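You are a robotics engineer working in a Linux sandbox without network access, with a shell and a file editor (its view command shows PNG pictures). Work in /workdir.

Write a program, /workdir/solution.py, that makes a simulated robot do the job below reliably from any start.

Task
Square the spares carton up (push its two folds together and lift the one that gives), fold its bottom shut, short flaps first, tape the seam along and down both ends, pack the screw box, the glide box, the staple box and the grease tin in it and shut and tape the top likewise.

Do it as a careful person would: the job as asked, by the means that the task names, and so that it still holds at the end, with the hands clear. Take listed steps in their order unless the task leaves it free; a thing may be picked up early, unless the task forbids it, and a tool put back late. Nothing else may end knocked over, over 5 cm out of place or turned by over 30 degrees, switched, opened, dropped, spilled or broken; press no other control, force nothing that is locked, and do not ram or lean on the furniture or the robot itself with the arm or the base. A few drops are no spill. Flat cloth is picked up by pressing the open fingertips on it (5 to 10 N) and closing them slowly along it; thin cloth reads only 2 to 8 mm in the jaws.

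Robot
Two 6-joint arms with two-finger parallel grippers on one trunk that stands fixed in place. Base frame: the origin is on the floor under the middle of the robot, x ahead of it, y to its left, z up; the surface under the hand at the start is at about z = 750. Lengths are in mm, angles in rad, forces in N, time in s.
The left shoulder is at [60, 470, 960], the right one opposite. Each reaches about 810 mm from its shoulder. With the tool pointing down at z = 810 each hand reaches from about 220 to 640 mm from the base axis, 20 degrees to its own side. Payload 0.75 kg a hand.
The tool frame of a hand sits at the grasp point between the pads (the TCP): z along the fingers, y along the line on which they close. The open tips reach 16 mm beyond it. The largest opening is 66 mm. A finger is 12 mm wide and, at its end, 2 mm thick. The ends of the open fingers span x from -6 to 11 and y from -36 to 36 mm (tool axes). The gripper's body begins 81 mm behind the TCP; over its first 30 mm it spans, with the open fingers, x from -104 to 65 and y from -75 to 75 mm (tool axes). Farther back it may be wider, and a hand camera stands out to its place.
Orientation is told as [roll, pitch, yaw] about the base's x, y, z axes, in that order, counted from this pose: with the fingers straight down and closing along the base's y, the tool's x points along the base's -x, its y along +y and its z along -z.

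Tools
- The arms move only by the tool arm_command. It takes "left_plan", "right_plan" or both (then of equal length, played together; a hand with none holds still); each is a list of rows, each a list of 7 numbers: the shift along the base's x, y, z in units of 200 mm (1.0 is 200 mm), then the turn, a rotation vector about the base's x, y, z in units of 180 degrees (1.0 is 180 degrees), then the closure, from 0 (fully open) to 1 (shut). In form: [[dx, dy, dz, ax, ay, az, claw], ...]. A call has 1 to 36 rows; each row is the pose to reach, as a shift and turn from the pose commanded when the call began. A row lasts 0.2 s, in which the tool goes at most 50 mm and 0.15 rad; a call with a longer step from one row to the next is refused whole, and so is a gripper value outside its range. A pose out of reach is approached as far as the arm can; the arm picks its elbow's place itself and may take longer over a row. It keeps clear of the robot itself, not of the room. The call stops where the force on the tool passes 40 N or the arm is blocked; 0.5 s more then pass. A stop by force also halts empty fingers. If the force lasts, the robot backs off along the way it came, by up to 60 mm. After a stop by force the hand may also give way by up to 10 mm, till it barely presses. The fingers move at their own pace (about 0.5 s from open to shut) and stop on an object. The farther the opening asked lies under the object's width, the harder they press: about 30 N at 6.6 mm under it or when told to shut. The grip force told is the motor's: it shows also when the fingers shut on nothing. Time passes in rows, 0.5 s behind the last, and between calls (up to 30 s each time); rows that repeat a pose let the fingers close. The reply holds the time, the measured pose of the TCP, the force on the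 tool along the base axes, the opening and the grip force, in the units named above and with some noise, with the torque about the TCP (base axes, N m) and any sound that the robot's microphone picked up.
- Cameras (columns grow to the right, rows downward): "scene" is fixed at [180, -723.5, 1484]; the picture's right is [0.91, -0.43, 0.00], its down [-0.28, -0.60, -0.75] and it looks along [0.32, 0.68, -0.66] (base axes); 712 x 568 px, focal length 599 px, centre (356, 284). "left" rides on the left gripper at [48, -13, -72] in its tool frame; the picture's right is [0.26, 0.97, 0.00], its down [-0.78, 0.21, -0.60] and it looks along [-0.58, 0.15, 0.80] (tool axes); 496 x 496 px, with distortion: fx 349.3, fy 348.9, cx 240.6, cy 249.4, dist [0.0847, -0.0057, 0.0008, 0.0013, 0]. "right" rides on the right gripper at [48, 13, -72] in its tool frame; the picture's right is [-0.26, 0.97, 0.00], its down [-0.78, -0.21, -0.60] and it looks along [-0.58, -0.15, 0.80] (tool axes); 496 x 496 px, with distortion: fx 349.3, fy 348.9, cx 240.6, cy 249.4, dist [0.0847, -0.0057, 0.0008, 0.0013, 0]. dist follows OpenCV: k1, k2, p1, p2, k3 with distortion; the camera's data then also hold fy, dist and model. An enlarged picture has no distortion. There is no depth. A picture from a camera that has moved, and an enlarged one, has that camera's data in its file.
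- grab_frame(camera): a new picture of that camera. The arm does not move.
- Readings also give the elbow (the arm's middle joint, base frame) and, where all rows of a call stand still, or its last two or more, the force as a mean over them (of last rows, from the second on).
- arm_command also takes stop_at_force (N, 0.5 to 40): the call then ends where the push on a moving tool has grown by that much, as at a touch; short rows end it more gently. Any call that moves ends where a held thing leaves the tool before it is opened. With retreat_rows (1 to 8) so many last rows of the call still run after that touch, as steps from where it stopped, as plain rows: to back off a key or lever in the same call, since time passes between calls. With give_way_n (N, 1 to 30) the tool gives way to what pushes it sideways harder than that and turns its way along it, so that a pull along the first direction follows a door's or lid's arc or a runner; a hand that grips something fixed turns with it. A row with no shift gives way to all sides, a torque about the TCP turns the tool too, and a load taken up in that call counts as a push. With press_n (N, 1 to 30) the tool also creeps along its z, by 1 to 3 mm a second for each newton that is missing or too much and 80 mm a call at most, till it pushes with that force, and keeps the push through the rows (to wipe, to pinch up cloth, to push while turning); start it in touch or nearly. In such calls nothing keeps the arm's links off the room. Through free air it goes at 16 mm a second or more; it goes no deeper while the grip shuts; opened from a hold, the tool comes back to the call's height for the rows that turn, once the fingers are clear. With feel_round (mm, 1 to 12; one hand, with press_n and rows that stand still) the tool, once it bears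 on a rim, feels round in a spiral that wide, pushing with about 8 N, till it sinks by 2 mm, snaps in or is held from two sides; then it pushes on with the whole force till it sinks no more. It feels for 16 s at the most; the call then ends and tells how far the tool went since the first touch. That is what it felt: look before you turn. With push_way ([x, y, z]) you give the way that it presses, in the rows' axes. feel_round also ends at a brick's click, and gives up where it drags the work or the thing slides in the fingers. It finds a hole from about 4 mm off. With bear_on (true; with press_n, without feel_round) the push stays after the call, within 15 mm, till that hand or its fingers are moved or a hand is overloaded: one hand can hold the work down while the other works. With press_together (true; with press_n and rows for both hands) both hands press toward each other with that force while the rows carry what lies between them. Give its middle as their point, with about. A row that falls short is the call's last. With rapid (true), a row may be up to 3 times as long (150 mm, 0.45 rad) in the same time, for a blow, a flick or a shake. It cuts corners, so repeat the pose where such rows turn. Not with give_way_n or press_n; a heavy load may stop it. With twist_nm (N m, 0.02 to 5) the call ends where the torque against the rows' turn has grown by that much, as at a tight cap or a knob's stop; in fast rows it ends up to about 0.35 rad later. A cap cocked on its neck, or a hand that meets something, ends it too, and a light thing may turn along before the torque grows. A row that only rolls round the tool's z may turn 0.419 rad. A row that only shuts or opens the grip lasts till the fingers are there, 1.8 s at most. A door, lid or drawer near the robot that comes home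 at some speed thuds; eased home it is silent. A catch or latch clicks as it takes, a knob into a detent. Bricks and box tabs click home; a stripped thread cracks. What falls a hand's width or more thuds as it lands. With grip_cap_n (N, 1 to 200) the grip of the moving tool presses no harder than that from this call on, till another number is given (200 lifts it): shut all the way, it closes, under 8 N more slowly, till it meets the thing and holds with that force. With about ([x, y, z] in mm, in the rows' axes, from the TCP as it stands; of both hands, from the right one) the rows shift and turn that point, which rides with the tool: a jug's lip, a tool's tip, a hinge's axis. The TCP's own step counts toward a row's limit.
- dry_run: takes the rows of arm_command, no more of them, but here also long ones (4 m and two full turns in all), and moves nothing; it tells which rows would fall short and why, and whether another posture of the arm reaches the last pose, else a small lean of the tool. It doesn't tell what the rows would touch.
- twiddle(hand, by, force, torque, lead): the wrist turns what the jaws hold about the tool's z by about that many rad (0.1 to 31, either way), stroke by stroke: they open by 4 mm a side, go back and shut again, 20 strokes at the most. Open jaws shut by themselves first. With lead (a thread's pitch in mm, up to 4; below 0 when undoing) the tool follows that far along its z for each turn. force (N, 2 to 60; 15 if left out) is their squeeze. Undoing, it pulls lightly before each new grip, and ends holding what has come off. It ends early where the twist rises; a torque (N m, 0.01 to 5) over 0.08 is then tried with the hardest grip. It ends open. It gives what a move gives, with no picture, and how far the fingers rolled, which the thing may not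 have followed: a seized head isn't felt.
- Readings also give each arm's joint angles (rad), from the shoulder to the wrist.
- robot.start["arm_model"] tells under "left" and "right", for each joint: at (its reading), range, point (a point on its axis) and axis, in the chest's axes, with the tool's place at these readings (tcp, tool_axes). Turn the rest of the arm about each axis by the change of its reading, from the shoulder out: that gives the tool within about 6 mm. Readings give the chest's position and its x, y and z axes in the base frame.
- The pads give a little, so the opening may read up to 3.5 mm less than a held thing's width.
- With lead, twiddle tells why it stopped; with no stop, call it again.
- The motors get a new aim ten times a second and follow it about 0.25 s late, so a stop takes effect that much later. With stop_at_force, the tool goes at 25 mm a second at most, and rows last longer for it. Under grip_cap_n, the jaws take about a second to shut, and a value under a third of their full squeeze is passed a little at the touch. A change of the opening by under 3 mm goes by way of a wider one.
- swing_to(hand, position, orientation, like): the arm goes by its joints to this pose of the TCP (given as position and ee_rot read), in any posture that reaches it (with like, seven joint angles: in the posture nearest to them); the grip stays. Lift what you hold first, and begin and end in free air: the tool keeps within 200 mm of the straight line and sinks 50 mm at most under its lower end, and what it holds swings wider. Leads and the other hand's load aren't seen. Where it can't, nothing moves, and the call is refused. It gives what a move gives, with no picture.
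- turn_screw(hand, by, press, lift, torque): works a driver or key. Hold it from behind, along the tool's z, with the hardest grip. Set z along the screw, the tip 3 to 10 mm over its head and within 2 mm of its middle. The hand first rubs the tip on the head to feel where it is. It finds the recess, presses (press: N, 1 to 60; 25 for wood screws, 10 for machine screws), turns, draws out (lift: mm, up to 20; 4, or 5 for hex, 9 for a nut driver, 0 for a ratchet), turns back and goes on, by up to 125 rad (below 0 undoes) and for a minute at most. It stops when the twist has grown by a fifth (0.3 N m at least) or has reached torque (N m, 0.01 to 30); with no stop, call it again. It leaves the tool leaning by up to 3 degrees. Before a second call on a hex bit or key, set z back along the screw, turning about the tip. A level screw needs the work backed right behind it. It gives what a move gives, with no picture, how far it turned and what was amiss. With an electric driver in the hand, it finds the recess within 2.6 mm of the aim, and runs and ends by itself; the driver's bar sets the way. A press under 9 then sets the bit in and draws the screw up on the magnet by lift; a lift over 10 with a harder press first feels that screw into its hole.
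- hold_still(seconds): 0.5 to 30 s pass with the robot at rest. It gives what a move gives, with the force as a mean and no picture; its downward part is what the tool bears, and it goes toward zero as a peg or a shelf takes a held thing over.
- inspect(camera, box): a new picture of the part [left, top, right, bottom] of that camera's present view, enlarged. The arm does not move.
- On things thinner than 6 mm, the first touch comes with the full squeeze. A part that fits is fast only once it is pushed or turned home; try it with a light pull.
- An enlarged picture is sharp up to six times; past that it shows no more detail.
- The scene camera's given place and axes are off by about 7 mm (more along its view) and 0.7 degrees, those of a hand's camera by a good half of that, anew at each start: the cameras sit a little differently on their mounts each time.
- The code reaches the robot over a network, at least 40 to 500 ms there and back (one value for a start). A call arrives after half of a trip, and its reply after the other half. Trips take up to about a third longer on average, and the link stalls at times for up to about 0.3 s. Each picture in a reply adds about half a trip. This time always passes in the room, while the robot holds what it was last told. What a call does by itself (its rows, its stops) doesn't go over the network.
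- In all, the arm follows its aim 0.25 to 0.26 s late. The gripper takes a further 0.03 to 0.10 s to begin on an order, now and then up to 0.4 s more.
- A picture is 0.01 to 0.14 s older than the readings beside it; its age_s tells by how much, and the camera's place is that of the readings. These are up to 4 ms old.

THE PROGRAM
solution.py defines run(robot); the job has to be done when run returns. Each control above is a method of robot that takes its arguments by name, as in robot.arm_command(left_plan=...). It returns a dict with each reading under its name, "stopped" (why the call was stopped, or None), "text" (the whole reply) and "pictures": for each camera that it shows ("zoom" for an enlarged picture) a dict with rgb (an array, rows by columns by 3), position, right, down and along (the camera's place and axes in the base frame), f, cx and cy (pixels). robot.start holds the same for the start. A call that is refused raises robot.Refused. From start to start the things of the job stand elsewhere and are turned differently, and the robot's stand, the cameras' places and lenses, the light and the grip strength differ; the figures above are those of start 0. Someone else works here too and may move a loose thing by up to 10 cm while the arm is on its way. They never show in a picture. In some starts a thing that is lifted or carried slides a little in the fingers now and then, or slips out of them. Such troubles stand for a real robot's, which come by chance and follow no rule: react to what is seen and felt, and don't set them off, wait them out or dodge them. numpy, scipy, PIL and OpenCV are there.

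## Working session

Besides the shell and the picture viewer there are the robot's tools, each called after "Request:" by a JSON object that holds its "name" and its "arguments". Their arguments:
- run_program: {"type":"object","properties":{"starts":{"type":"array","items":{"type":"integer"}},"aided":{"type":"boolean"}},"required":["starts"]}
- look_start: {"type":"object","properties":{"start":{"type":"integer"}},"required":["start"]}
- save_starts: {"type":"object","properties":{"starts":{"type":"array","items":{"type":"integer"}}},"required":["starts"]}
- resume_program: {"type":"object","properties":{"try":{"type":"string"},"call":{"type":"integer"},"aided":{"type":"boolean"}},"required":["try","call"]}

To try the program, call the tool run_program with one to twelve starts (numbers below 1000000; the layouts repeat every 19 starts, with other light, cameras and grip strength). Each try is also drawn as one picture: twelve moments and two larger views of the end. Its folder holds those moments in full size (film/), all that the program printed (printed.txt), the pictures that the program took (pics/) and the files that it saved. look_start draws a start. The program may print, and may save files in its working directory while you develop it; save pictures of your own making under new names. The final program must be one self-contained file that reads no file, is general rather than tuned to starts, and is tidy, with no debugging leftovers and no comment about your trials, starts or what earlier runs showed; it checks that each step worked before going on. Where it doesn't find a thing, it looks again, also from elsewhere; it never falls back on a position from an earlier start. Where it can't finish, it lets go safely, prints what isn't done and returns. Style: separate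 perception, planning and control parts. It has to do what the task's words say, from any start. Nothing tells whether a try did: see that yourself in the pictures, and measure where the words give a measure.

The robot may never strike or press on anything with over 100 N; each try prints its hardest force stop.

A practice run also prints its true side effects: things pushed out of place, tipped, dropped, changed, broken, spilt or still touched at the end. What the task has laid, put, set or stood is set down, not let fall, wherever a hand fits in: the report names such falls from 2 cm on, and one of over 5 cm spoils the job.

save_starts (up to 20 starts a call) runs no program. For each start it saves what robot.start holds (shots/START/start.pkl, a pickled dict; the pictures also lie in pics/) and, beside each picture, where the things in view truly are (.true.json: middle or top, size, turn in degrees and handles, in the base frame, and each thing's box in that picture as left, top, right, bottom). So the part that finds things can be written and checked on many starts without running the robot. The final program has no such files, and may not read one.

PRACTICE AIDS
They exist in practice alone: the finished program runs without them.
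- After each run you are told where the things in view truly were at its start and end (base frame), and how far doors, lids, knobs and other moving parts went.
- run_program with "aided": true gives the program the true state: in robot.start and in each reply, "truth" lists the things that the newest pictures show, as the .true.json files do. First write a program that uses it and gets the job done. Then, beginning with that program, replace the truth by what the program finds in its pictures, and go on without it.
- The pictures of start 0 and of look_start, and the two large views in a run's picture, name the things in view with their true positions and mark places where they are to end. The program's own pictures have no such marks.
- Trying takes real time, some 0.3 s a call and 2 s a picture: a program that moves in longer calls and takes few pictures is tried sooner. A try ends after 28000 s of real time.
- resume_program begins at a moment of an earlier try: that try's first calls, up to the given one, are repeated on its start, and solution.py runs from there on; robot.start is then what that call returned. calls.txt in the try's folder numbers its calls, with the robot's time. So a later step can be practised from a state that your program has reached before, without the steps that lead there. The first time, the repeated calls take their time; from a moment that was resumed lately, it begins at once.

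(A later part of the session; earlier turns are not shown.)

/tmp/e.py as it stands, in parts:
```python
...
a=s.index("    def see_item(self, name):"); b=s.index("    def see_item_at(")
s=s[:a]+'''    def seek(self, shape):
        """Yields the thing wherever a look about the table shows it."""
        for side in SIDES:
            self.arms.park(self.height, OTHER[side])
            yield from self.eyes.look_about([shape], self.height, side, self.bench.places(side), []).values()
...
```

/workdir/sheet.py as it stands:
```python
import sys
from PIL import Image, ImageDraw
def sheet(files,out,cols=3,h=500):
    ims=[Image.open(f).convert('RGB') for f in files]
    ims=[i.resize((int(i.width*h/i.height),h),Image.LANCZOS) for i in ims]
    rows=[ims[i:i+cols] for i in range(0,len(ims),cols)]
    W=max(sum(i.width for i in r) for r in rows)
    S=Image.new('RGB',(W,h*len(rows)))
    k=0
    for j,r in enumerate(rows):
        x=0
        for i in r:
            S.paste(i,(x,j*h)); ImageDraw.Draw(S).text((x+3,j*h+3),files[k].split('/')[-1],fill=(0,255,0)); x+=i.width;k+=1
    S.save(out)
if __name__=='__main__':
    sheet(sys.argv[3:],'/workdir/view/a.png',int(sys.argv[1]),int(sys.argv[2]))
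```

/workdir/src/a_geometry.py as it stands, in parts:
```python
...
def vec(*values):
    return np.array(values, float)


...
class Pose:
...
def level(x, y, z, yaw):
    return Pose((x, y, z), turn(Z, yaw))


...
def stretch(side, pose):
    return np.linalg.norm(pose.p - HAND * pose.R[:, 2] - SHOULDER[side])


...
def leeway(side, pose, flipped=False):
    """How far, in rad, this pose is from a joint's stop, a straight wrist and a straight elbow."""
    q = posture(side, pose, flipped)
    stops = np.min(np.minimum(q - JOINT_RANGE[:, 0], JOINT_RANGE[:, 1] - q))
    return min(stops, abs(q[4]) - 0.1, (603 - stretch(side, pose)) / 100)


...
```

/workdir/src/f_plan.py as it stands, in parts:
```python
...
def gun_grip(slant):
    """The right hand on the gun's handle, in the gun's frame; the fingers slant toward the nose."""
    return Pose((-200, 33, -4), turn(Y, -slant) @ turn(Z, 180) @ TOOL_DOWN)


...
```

```bash
cd /workdir && grep -n "" runs/093_start105/calls.txt | sed -n '138,200p' | cut -c1-200
```

```text
138:138 347.1 s arm_command
139:139 348.7 s arm_command
140:140 350.6 s arm_command
141:141 353.7 s arm_command
142:142 355.2 s arm_command
143:143 357.1 s arm_command
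144:144 358.7 s arm_command
145:145 359.9 s swing_to
146:146 362.3 s arm_command
147:147 363.8 s arm_command
148:148 365.2 s arm_command
149:149 366.6 s arm_command
150:150 368.0 s arm_command
151:151 370.7 s arm_command
152:152 372.6 s arm_command
153:153 375.0 s arm_command
154:154 376.1 s swing_to
155:155 378.6 s arm_command
156:156 380.1 s arm_command
157:157 381.5 s arm_command
158:158 383.0 s arm_command
159:159 384.5 s arm_command
160:160 387.2 s arm_command
161:161 389.2 s arm_command
162:162 391.8 s arm_command
163:163 393.2 s arm_command
164:164 394.3 s swing_to
165:165 395.4 s arm_command
166:166 397.4 s arm_command
167:167 398.4 s arm_command
168:168 399.5 s swing_to
169:169 401.9 s arm_command
170:170 403.3 s arm_command
171:171 404.8 s arm_command
172:172 406.2 s arm_command
173:173 407.7 s arm_command
174:174 410.1 s arm_command
175:175 411.8 s arm_command
176:176 414.0 s arm_command
177:177 415.1 s swing_to
178:178 417.5 s arm_command
179:179 419.0 s arm_command
180:180 420.5 s arm_command
181:181 422.0 s arm_command
182:182 423.5 s arm_command
183:183 426.1 s arm_command
184:184 428.1 s arm_command
185:185 430.6 s arm_command
186:186 431.6 s swing_to
187:187 434.1 s arm_command
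188:188 435.6 s arm_command
189:189 437.1 s arm_command
190:190 438.5 s arm_command
191:191 440.0 s arm_command
192:192 442.5 s arm_command
193:193 444.7 s arm_command
194:194 446.9 s arm_command
195:195 448.0 s swing_to
196:196 450.8 s arm_command
197:197 452.2 s arm_command
198:198 453.9 s arm_command
199:199 455.3 s arm_command
200:200 456.8 s arm_command
```

```bash
cd /workdir && sed -n '122,146p' runs/093_start105/calls.txt | cut -c1-100; ls runs/093_start105/pics | tail -50 | grep png | tr '\n' ' '; cat runs/096_start105/log.txt | tail -50 | cut -c1-220; cat dev/dbg.py | head -60
```

```text
122 305.7 s arm_command
123 307.0 s arm_command
124 308.2 s arm_command
125 309.4 s arm_command
126 311.9 s arm_command
127 315.6 s arm_command
128 315.9 s grab_frame
129 316.4 s grab_frame
130 323.6 s arm_command
131 324.0 s grab_frame
132 331.1 s arm_command
133 334.0 s arm_command
134 334.3 s grab_frame
135 336.1 s arm_command
136 337.4 s arm_command
137 342.4 s arm_command
138 347.1 s arm_command
139 348.7 s arm_command
140 350.6 s arm_command
141 353.7 s arm_command
142 355.2 s arm_command
143 357.1 s arm_command
144 358.7 s arm_command
145 359.9 s swing_to
146 362.3 s arm_command
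333_right.png 335_right.png 338_left.png 340_left.png 343_left.png 345_left.png 348_right.png 350_right.png 352_right.png 354_right.png 360_left.png 361_right.png 363_right.png 365_right.png 367_right.png 371_left.png 373_left.png 375_left.png 377_left.png 380_right.png 382_right.png 385_right.png 387_right.png 392_left.png 393_right.png     fold_long_flaps done   t=313 c=136
    see carton [316,-155,748,-50,87,88,88,48,47] m=0.87 d=0.4 So | true 319,-154,874 yaw -50 lw87 lbf91 fbf48 bbf49 rbf91 t=317 c=140
== tape the bottom 0 t=317 c=140
    see tape gun [393,-474,750,0,-1] m=0.85 d=0.9 | true 396,-470,779 yaw 0.0 t=326 c=142
    conf tape gun [393,-474,750,0,0] m=0.72 d=0.3 | true 396,-470,779 yaw 0.0 t=336 c=145
      g t=338 | r p=298,-500,791 e=-1,1,1 a=0.5 F=0,0,4 o=66.1
          {'centre': [360.0, -480.0, 779.0], 'yaw': 0.0, 'tilt': 0, 'handles': [[266.0, -497.0, 779.0]]} 0.1
      g t=340 | r p=299,-501,775 e=0,1,1 a=0.4 F=2,1,5 o=66.1
          {'centre': [360.0, -480.0, 779.0], 'yaw': 0.0, 'tilt': 0, 'handles': [[266.0, -497.0, 779.0]]} 0.0
      g t=347 | r p=299,-501,774 e=0,0,0 a=0.8 F=1,0,2 o=21.7
          {'centre': [359.0, -481.0, 779.0], 'yaw': 0.0, 'tilt': 0, 'handles': [[266.0, -499.0, 779.0]]} 9.8
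      g t=352 | r p=375,-503,954 e=0,-1,-4 a=1.4 F=2,-1,-11 o=22.6
          {'centre': [430.0, -482.0, 926.0], 'yaw': -1.0, 'tilt': 39, 'handles': [[358.0, -497.0, 986.0]]} 11.6
      g t=355 | r p=376,-503,955 e=1,-1,-3 a=1.4 F=2,0,-11 o=22.3
          {'centre': [430.0, -482.0, 927.0], 'yaw': -1.0, 'tilt': 39, 'handles': [[358.0, -497.0, 987.0]]} 32.1
    take_gun done   t=355 c=160
    hold [-198.9, 33.3, -11.3] [1.0, -1.1, 0.6] t=375 c=167
    see carton [316,-154,749,-50,88,88,88,49,46] m=0.84 d=0.5 So | true 319,-154,874 yaw -50 lw87 lbf91 fbf48 bbf49 rbf91 t=378 c=169
      ~ 397.1 heard: rip
      ~ 399.6 heard: rip, rip
      ~ 403.3 heard: rip
      ~ 407.3 heard: rip
      ~ 417.2 heard: rip, rip
      ~ 418.4 heard: rip
      ~ 432.5 heard: rip
      ~ 435.5 heard: rip
      ~ 437.5 heard: snap
    lay_strip done   t=441 c=195
      ! stopped 458.2 stopped in row 2 (right hand): the held thing left the tool; the commanded pose is now the measured one
   TROUBLE Slip('stopped in row 2 (right hand): the held thing left the tool; the commanded pose is now the measured one') t=458 c=201 @ move:1206 < track:1239 < put_gun:1500 < tape:1779 < <lambda>:1603
     t=458 | l p=277,56,1111 e=0,0,0 a=0.0 F=-2,1,-2 o=65.5 | r p=354,-500,984 e=0,0,0 a=0.0 F=-2,2,-4 o=0.2
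      g t=460 | r p=354,-500,1048 e=3,1,9 a=1.8 F=1,0,-5 o=66.0
          {'centre': [328.0, -471.0, 779.0], 'yaw': -23.0, 'tilt': 0, 'handles': [[235.0, -451.0, 779.0]]} 0.1
      g t=463 | r p=354,-500,1049 e=3,1,10 a=1.8 F=1,-1,-5 o=66.0
          {'centre': [328.0, -471.0, 779.0], 'yaw': -23.0, 'tilt': 0, 'handles': [[235.0, -451.0, 779.0]]} 0.1
      g t=469 | r p=354,-500,1050 e=3,1,11 a=2.0 F=1,0,-3 o=66.0
          {'centre': [328.0, -471.0, 779.0], 'yaw': -23.0, 'tilt': 0, 'handles': [[235.0, -451.0, 779.0]]} 0.1
      g t=471 | r p=354,-500,1050 e=3,1,11 a=2.0 F=2,0,-3 o=66.0
          {'centre': [328.0, -471.0, 779.0], 'yaw': -23.0, 'tilt': 0, 'handles': [[235.0, -451.0, 779.0]]} 0.0
      g t=482 | r p=432,-243,1277 e=-1,-2,4 a=0.3 F=3,2,-2 o=66.0
          {'centre': [328.0, -471.0, 779.0], 'yaw': -23.0, 'tilt': 0, 'handles': [[235.0, -451.0, 779.0]]} 0.0
    see carton [316,-156,749,-50,87,90,90,90,90] m=0.83 d=0.4 So | true 318,-154,874 yaw -50 lw88 lbf91 fbf90 bbf90 rbf92 t=489 c=223
    cover [1.0, 1.0, 1.0]
      g t=494 | r p=364,-357,1212 e=2,0,-2 a=0.2 F=-9,-2,-10 o=66.0
          {'centre': [328.0, -471.0, 779.0], 'yaw': -23.0, 'tilt': 0, 'handles': [[235.0, -451.0, 779.0]]} 0.0
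      g t=499 | r p=365,-357,1213 e=2,0,-1 a=0.2 F=-7,-1,-7 o=66.0
          {'centre': [328.0, -471.0, 779.0], 'yaw': -23.0, 'tilt': 0, 'handles': [[235.0, -451.0, 779.0]]} 0.0
      g t=504 | r p=433,-243,1271 e=0,-2,-2 a=0.5 F=7,3,6 o=66.0
          {'centre': [328.0, -471.0, 779.0], 'yaw': -23.0, 'tilt': 0, 'handles': [[235.0, -451.0, 779.0]]} 0.0
END t=504 c=232
import pickle
LOG = open('log.txt', 'w')
def log(*a):
    print(*a, file=LOG, flush=True)
def r1(v):
    return np.round(np.asarray(v, float), 1).tolist()
def r0(v):
    return ','.join('%d' % round(x) for x in v)
def force(A, s): return np.array(A.last.get(s + '_mean force', A.last[s + '_ft_force']))
def note(A, tag, sides=SIDES):
    s = '%s t=%.0f' % (tag, A.last['t'])
    for h in sides:
        m, c = A.pose(h), A.command(h)
        s += ' | %s p=%s e=%s a=%.1f F=%s o=%.1f' % (h[0], r0(m.p), r0(m.p - c.p), np.degrees(m.gap(c)[1]), r0(force(A, h)), A.opening(h))
    log(s)
TRUTH = {}
class Ear:
    A = None; calls = 0
    def __init__(self, robot):
        self.r = robot; self.start = dict(robot.start); self.Refused = robot.Refused; Ear.E = self
        Ear.take(robot.start)
        if 'START' in globals(): self.start = pickle.loads(__import__('zlib').decompress(__import__('base64').b85decode(START)))
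        pickle.dump(self.start, open('start.pkl', 'wb'))
    @staticmethod
    def take(r): TRUTH.update({t['name'].replace('spares carton ', ''): t for t in r.get('truth', [])})
    def __getattr__(self, name):
        f = getattr(self.r, name)
        def call(**k):
            out = Ear.last = f(**k); Ear.take(out); Ear.calls += 1
            rec = {a: b for a, b in out.items() if a != 'text'}
            if 'pictures' in rec: rec['pictures'] = {n: {**p, 'rgb': cv2.imencode('.png', p['rgb'])[1]} for n, p in rec['pictures'].items()}
            with open('rec.pkl', 'ab') as fh:
                pickle.dump((name, k, rec, {s: (c.p, c.R) for s, c in Ear.A.sent.items()}, Ear.A.calibration.errors), fh)
            for l in out['text'].split('\n'):
                if l.startswith('heard'): log('      ~', '%.1f' % out['t'], l)
            if out.get('stopped'): log('      ! stopped', '%.1f' % out['t'], str(out['stopped'])[:120])
            for key in out:
                if 'out of reach' in key: log('      ! ', key, str(out[key])[:100])
            return out
        return call
def scene(tag=''):
    scene.n = getattr(scene, 'n', 0) + 1
    cv2.imwrite('v%02d_%s.jpg' % (scene.n, tag), Ear.E.grab_frame(camera='scene')['pictures']['scene']['rgb'][:, :, ::-1], [1, 92])
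```

```bash
cd /workdir && python3 - <<'E'
import cv2, numpy as np
d='runs/093_start105/film/'
ims=[cv2.imread(d+f) for f in ('06_298s.png','07_373s.png','08_461s.png','09_581s.png')]
print(ims[0].shape)
h,w=ims[0].shape[:2]
out=[cv2.resize(i[int(h*.25):,int(w*.55):],None,fx=2,fy=2,interpolation=cv2.INTER_CUBIC) for i in ims[1:]]
out=np.hstack(out); out=(255*(out/255.)**0.7).astype(np.uint8)
cv2.imwrite('view/a.png',out)
E
ls runs/096_start105/*.jpg | tr '\n' ' '
```

```text
(400, 640, 3)
runs/096_start105/v01_lift_fold.jpg runs/096_start105/v02_overbend.jpg runs/096_start105/v03_carry.jpg runs/096_start105/v04_carry.jpg runs/096_start105/v05_fold_short_flaps.jpg runs/096_start105/v06_fold_long_flaps.jpg runs/096_start105/v07_g.jpg runs/096_start105/v08_g.jpg runs/096_start105/v09_g.jpg runs/096_start105/v10_g.jpg runs/096_start105/v11_g.jpg runs/096_start105/v12_take_gun.jpg runs/096_start105/v13_lay_strip.jpg runs/096_start105/v14_trouble.jpg runs/096_start105/v15_g.jpg runs/096_start105/v16_g.jpg runs/096_start105/v17_g.jpg runs/096_start105/v18_g.jpg runs/096_start105/v19_g.jpg runs/096_start105/v20_g.jpg runs/096_start105/v21_g.jpg runs/096_start105/v22_g.jpg 
```

View /workdir/view/a.png

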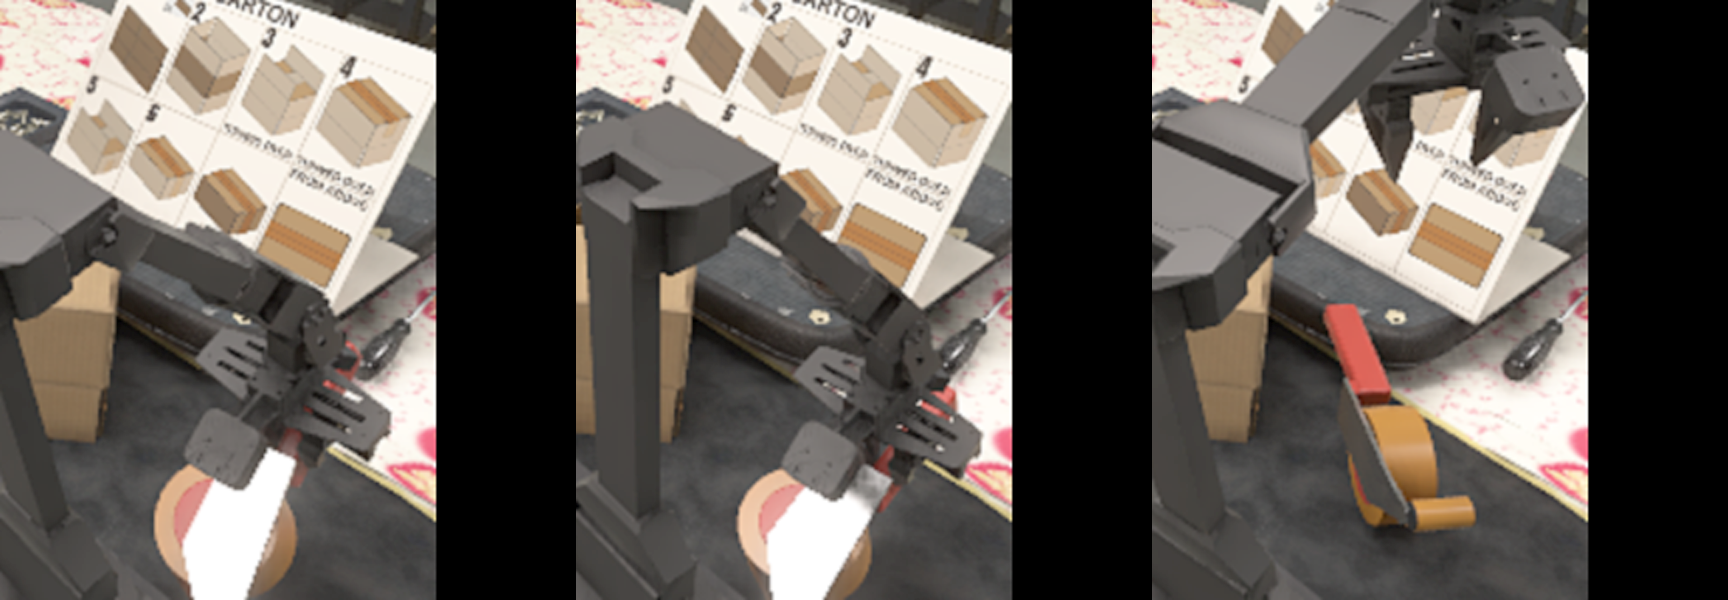

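```bash
cd /workdir && cat lib.py && cat src/b_camera.py | sed -n 1,120p; ls runs/096_start105/pics | grep png | sort -n | tail -32 | tr '\n' ' '
```

```text
import os; os.environ['OMP_NUM_THREADS']=os.environ['OPENBLAS_NUM_THREADS']='1'
import glob,pickle,json,time,sys
for f in sorted(glob.glob('/workdir/src/*.py')): exec(compile(open(f).read(),f,'exec'))
np.set_printoptions(precision=2,suppress=True,linewidth=200)
def trace(side, ways, show=True, n=8, flipped=False):
    q0=None; worst=9; fast=0
    for i,(a,b) in enumerate(zip(ways[:1]+ways[:-1],ways)):
        for s in np.linspace(0,1,n+1)[1:]:
            P=a.toward(b,s); q=posture(side,P,flipped)
            if q0 is not None: fast=max(fast,np.abs(q-q0).max())
            q0=q; worst=min(worst,leeway(side,P,flipped))
        if show: print(i,P.p.round(),round(stretch(side,P)),q)
    return round(worst,2),round(fast,2)
def grid(ims,cols,h=None,out='/workdir/view/a.png'):
    h=h or ims[0].shape[0]; ims=[cv2.resize(i,(int(i.shape[1]*h/i.shape[0]),h),interpolation=cv2.INTER_AREA if i.shape[0]>h else cv2.INTER_CUBIC) for i in ims]
    rows=[np.hstack(ims[i:i+cols]) for i in range(0,len(ims),cols)]; W=max(r.shape[1] for r in rows)
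    cv2.imwrite(out,np.vstack([np.pad(r,((0,0),(0,W-r.shape[1]),(0,0))) for r in rows])[:,:,::-1])
def records(run):
    out=[]; fh=open(glob.glob(f'/workdir/runs/{run}*/rec.pkl')[0],'rb')
    while True:
        try: out.append(pickle.load(fh))
        except EOFError: return out
def pictures(run):
    out=[]; R=records(run); C=Calibration(pickle.load(open(glob.glob(f'/workdir/runs/{run}*/start.pkl')[0],'rb'))); C.assume(R[-1][4] if len(R[-1][4])==34 else np.c_[R[-1][4][:24].reshape(2,12),np.zeros((2,5))].ravel()/C.SPREAD)
    last=None
    for i,(name,k,r,sent,err) in enumerate(R):
        if 'left_joint angles' in r: last=r
        for n,p in r.get('pictures',{}).items():
            side=k['camera']
            if side not in SIDES or last is None: continue
            q=posture(side,camera_pose(p)@C.mount[side].inv(),joint_angles(last,side)[4]<0)
            P=Picture({**p,'rgb':cv2.imdecode(p['rgb'],1)},side,q,last[side+'_opening']); P.reply=r; P.cal=C; P.call=i; P.last=last
            P.truth={t['name'].replace('spares carton ', ''): t for t in r.get('truth', [])}; out.append(P)
    try: C._balance(out[:16])
    except Exception: pass
    C.cast={s:np.nan_to_num(c,nan=1) for s,c in C.cast.items()}
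    for P in out: C.place(P)
    return out
def draw(shape,pic,k=1):
    im=cv2.resize(pic.rgb,None,fx=k,fy=k,interpolation=cv2.INTER_CUBIC); im[cv2.resize(pic.clear,None,fx=k,fy=k)<.5]//=2; im[cv2.resize(pic.clear,None,fx=k,fy=k)<.5,2]+=40
    for sh in shape if isinstance(shape,list) else [shape]:
        if sh is None: continue
        parts=sh.parts(); o=Outline(parts,pic)
        if len(o.rows)==0: continue
        g,pl=o.edges(parts,3)
        for p,gg,w in zip(pic.project(o.points(parts)),g,pl): cv2.circle(im,tuple(np.round(((p+.5)*k-.5)*4).astype(int)),5,(0,255,0) if w>.5 and abs(gg)<2.2 else (255,0,255),-1,shift=2)
    return im
def survey_of(run):
    A=pictures(run); C=A[0].cal; f=f'/workdir/an/e_{run}.pkl'
    if os.path.exists(f): C.assume(pickle.load(open(f,'rb')))
    T={}
    for p in A: C.place(p); T.update(p.truth)
    return A,T
def true_item(T,n):
    t=T[n]; return Item(n,*t['centre'][:2],t['foot_top_z'][0],t['yaw']+90*(t['size'][1]>t['size'][0]))
def crop(im,c,r):
    c=np.nan_to_num(c)
    x,y=int(np.clip(c[0]-r,0,im.shape[1]-2*r)),int(np.clip(c[1]-r,0,im.shape[0]-2*r)); return im[y:y+2*r,x:x+2*r]
# ======================================================================================
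# Perception: cameras and their calibration
# ======================================================================================

# For each colour: its hue, by how much that may differ, and its least saturation.
COLOURS = {'card': (33, 11, 0.27), 'orange': (32, 9, 0.56), 'red': (3, 11, 0.33),
           'yellow': (46, 8, 0.38), 'green': (133, 30, 0.24), 'blue': (217, 16, 0.32)}
FINGER_SHAPE = np.array([(x, y, z) for xs, ys, z in (((-4, 10), (-1, 3), 17), ((-23, 30), (-1, 22), -55)) for x in xs for y in ys], float)


def read_pose(reply, side):
    R = Rotation.from_euler('xyz', reply[side + '_ee_rot']).as_matrix() @ TOOL_DOWN
    return Pose(reply[side + '_position'], R)


def joint_angles(reply, side):
    return np.delete(np.array(reply[side + '_joint angles'], float), 2)


def camera_pose(data):
    """A camera's pose: x right, y down, z along the view."""
    return Pose(data['position'], Rotation.from_matrix(np.column_stack([data['right'], data['down'], data['along']])).as_matrix())


def sample(image, pixels):
    """The image's values at these places, and 0 outside it."""
    places = np.nan_to_num(pixels, nan=-9.0).clip(-9, 9999).astype(np.float32).reshape(-1, 2)
    places = np.resize(places, (len(places) // 1024 + 1, 1024, 2))
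    return cv2.remap(image, places, None, cv2.INTER_LINEAR).ravel()[:pixels.size // 2].reshape(pixels.shape[:-1])


def fill(image, corners, value=1):
    cv2.fillConvexPoly(image, np.round(8 * cv2.convexHull(corners.clip(-3e3, 3e3).astype(np.float32))).astype(np.int32), value, shift=3)


def robust_step(slope, gaps, trust, scale, prior, offset, rounds=5):
    """The step that closes most of the gaps, for a state that lies off its prior guess; and how sure the result is."""
    step = 0 * offset
    for _ in range(rounds):
        weighted = slope.T * trust / (scale ** 2 + 4 * (gaps - slope @ step) ** 2)
        sureness = weighted @ slope + prior
        step = np.linalg.solve(sureness, weighted @ gaps - prior @ offset)
    return step, sureness


class Picture:
    """A hand camera's picture without its distortion. Clear marks where neither a finger nor the frame is."""

    def __init__(self, data, side, joints, opening):
        self.side, self.joints, self.opening = side, joints, opening
        self.focal, self.centre = vec(data['f'], data.get('fy', data['f'])), vec(data['cx'], data['cy']) - 0.5
        lens = np.array([[self.focal[0], 0, self.centre[0]], [0, self.focal[1], self.centre[1]], [0, 0, 1]])
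        dist = np.array(data['dist'] if data.get('dist') is not None else np.zeros(5), float)
        self.rgb = cv2.undistort(np.ascontiguousarray(data['rgb'][:, :, :3]), lens, dist)
        self.framed = cv2.undistort(np.ones(self.rgb.shape[:2], np.float32), lens, dist) > 0.99
        self.eye = self.clear = None
        self.cast, self.paints = np.ones(3, np.float32), {}

    def place(self, hand, eye, cast):
        self.eye, self.cast, self.paints = eye, cast, {}
        clear = self.framed.astype(np.uint8)
        for way in (-1, 1):
            fill(clear, self.project(hand @ ((FINGER_SHAPE + (0, self.opening / 2, 0)) * (1, way, 1)), nearest=3), 0)
        self.clear = cv2.erode(clear, np.ones((7, 7), np.uint8), borderValue=0).astype(np.float32)

    def project(self, points, nearest=None):
        """Pixel places of points in the base frame; NaN for those behind the camera, unless they are to count as nearest."""
        q = (np.asarray(points, float) - self.eye.p) @ self.eye.R
        depth = np.maximum(q[..., 2:], nearest) if nearest else np.where(q[..., 2:] > 10, q[..., 2:], np.nan)
        return q[..., :2] / depth * self.focal + self.centre

    def sight(self, pixels):
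        """Directions through these pixels, in the camera's axes."""
        return unit(np.c_[(pixels - self.centre) / self.focal, np.ones(len(pixels))])

    def paint(self, colour):
        """How surely each pixel has this colour, or lies on a label within it, and how much of the colour it has."""
        if colour not in self.paints:
            rgb = cv2.GaussianBlur(self.rgb.astype(np.float32), (0, 0), 0.6) / self.cast
            hue, saturation, value = cv2.split(cv2.cvtColor(rgb, cv2.COLOR_RGB2HSV))
            wanted, leeway_of_hue, least = COLOURS[colour]
            amount = saturation * value
            if colour in ('yellow', 'orange'):  # glare makes these paler and greener
                glare = np.clip((self.rgb.max(2) - 215.0) / 20, 0, 1)
                wanted, leeway_of_hue, least = wanted + 8 * glare, leeway_of_hue + 4 * glare, least - 0.12 * glare
            right_hue = np.clip(1.5 - np.abs(wrap(hue - wanted)) / (leeway_of_hue + 70 / (amount + 4)), 0, 0.7) / 0.7
            sure = right_hue * np.clip(0.5 + (saturation - least) / 0.12, 0, 1) * np.clip(amount / 4 - 1, 0, 1)
            if colour != 'card':
                patches = cv2.morphologyEx((sure > 0.2).astype(np.uint8), cv2.MORPH_CLOSE, np.ones((5, 5), np.uint8))
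                cv2.drawContours(patches, cv2.findContours(patches, cv2.RETR_EXTERNAL, cv2.CHAIN_APPROX_SIMPLE)[0], -1, 1, cv2.FILLED)
                sure = np.maximum(sure, cv2.erode(patches, np.ones((3, 3), np.uint8)))
            self.paints[colour] = sure.astype(np.float32), (amount * right_hue).astype(np.float32)
        return self.paints[colour]


class Calibration:
    """For each arm: the zero errors of its joints, how its shoulder and its camera sit, and that camera's colour cast."""

    SPREAD = np.tile(np.r_[np.radians([1.2, 0.35, 0.35, 3, 2, 4]), 3, 3, 8, np.radians([0.4] * 3), 3, 3, 3, np.radians([0.3, 0.3])], 2)

    def __init__(self, start):
        self.mount = {side: read_pose(start, side).inv() @ camera_pose(start['pictures'][side]) for side in SIDES}
        self.cast = {side: np.ones(3, np.float32) for side in SIDES}
        self.zero, self.camera, self.shoulder = {}, {}, {}
        self.sureness = np.eye(len(self.SPREAD))
        self.assume(0 * self.SPREAD)

    def assume(self, errors):
        """Takes these errors, which count in spreads."""
        self.errors = errors
        for side, e in zip(SIDES, (errors * self.SPREAD).reshape(2, -1)):
            self.zero[side], self.camera[side] = e[:6], self.mount[side] @ Pose(e[6:9], spin(e[9:12]))
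            self.shoulder[side] = Pose(SHOULDER[side] + e[12:15], spin([*e[15:], 0])) @ Pose(-SHOULDER[side])

    def hand(self, side, joints):
        return self.shoulder[side] @ forward(side, joints + self.zero[side])

    def readings(self, side, pose, flipped):
        return wrap(posture(side, self.shoulder[side].inv() @ pose, flipped) - self.zero[side], 2 * math.pi)

179_right.png 180_scene.png 182_right.png 183_scene.png 185_right.png 186_scene.png 188_right.png 189_scene.png 190_scene.png 194_left.png 196_left.png 199_left.png 229_scene.png 235_scene.png 237_right.png 238_scene.png 240_right.png 241_scene.png 244_right.png 245_scene.png 247_right.png 248_scene.png 252_right.png 253_scene.png 255_left.png 256_right.png 258_right.png 259_scene.png 261_right.png 262_scene.png 264_right.png 265_scene.png 
```

```bash
cd /workdir && d=runs/096_start105/pics; python3 sheet.py 3 420 $d/182_right.png $d/185_right.png $d/188_right.png $d/189_scene.png $d/194_left.png $d/196_left.png
```

```text
(no output)
```

View /workdir/view/a.png

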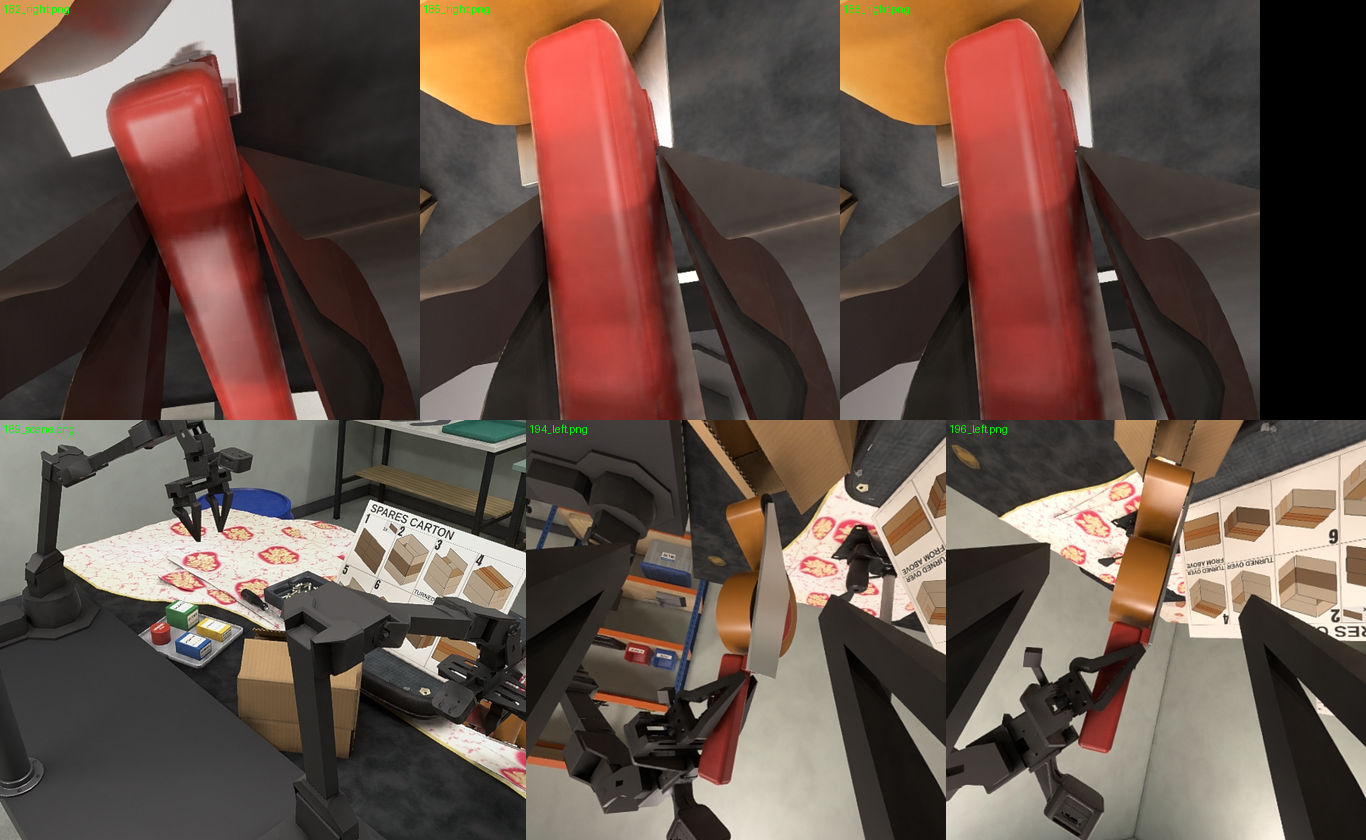

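```bash
cd /workdir; grep -h "^    hold" runs/0[89]*/log.txt | python3 -c "
import sys,re,numpy as np
A=np.array([[float(x) for x in re.findall(r'-?\d+\.\d+',l)[:6]] for l in sys.stdin]); np.set_printoptions(precision=1,suppress=True)
print(len(A)); print(A.mean(0),A.std(0)); print(A.min(0),A.max(0)); print(np.sort(A[:,0])[:8])"
cat > /tmp/a.py <<'E'
from lib import *
for gx in (359,409,459):
  for gy in (-430,-480,-560):
    gun=level(gx+141.5,gy-50.5,779,0)
    s=''
    for dx in (0,-20,-40,-60,-90):
        s+=' %.2f'%leeway('right',gun@(gun_grip(8)+dx*X))
    show=gun@gun_grip(8)+vec(60,0,330)
    s+=' | show %.2f %d'%(leeway('right',show),stretch('right',show))
    for L in (215,240,290):
        top=Pose(gun.p+vec(16,33,L+12-29),show.R); s+=' | top %d %d'%(stretch('right',top),stretch('right',top+60*Z))
    print(gx,gy,s)
E
./py /tmp/a.py; sed -n '/^def leeway/,/^$/p;/^def within_reach/,/^$/p;/^def stretch/,/^$/p' src/a_geometry.py; grep -h "see tape gun" runs/08[5-8]*/log.txt | awk '{print $4}' | sort | uniq | head -50 | tr '\n' ' '
```

```text
70
[-201.5   34.3  -11.5    1.    -1.2    0.7] [1.8 1.1 1.8 2.1 1.3 0.9]
[-207.5   32.1  -15.5   -2.7   -5.3   -1.3] [-196.6   37.1   -5.1    6.1    1.5    2.7]
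[-207.5 -206.  -204.  -203.9 -203.9 -203.7 -203.3 -203.3]
359 -430  0.07 0.09 0.10 0.07 0.03 | show -0.01 438 | top 480 509 | top 491 523 | top 517 553
359 -480  0.10 0.13 0.10 0.07 0.03 | show 0.01 438 | top 480 509 | top 491 523 | top 518 553
359 -560  0.22 0.19 0.17 0.15 0.13 | show 0.28 451 | top 491 520 | top 502 534 | top 528 563
409 -430  0.03 0.04 0.06 0.08 0.10 | show -0.02 471 | top 525 552 | top 535 565 | top 560 593
409 -480  0.05 0.07 0.09 0.12 0.10 | show -0.01 471 | top 525 552 | top 536 565 | top 560 593
409 -560  0.29 0.26 0.23 0.20 0.17 | show 0.23 482 | top 535 562 | top 546 574 | top 569 602
459 -430  0.00 0.01 0.02 0.03 0.06 | show -0.03 506 | top 571 596 | top 580 608 | top 603 634
459 -480  0.02 0.03 0.05 0.06 0.09 | show -0.02 507 | top 571 596 | top 581 608 | top 603 634
459 -560  0.33 0.34 0.30 0.27 0.23 | show 0.19 517 | top 580 605 | top 590 617 | top 612 642
def stretch(side, pose):
    return np.linalg.norm(pose.p - HAND * pose.R[:, 2] - SHOULDER[side])

def within_reach(side, pose, most=603.0):
    arm = pose.p - HAND * pose.R[:, 2] - SHOULDER[side]
    return pose - arm * max(0, 1 - most / np.linalg.norm(arm))

def leeway(side, pose, flipped=False):
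    """How far, in rad, this pose is from a joint's stop, a straight wrist and a straight elbow."""
    q = posture(side, pose, flipped)
    stops = np.min(np.minimum(q - JOINT_RANGE[:, 0], JOINT_RANGE[:, 1] - q))
    return min(stops, abs(q[4]) - 0.1, (603 - stretch(side, pose)) / 100)

[387,-427,750,-1] [388,-427,749,-1] [388,-427,750,-1] [389,-433,749,-4] [389,-433,750,-4] [389,-573,746,0] [392,-435,749,-4] [393,-473,750,0] [394,-478,749,-2] [395,-440,749,-7] [395,-479,749,-3] [396,-583,745,-4] [398,-448,749,-11] [399,-420,750,0] [399,-577,746,-2] [400,-577,746,-2] [402,-429,749,-3] [403,-429,749,-3] [404,-570,750,0] [404,-570,751,1] [409,-427,749,-4] [409,-566,750,1] [409,-566,751,1] [409,-566,751,2] [410,-566,750,1] [411,-573,750,-2] [412,-562,750,1] [412,-563,751,1] [436,-418,752,0] [439,-422,751,-2] [445,-522,751,0] [446,-527,750,-3] [448,-518,750,2,-2] [449,-416,750,1] [449,-417,750,0,0] [449,-517,750,2] [449,-522,749,0] [450,-417,750,1] [453,-524,749,-3,-2] [454,-428,750,-5] [454,-430,749,-6,0] [454,-516,749,1] [454,-517,749,1] [454,-525,749,-2,-2] [455,-532,749,-5] [456,-513,749,1] [457,-434,749,-6] [458,-438,749,-9,0] [486,-571,749,0,-1] [486,-572,749,0,-1] 
```

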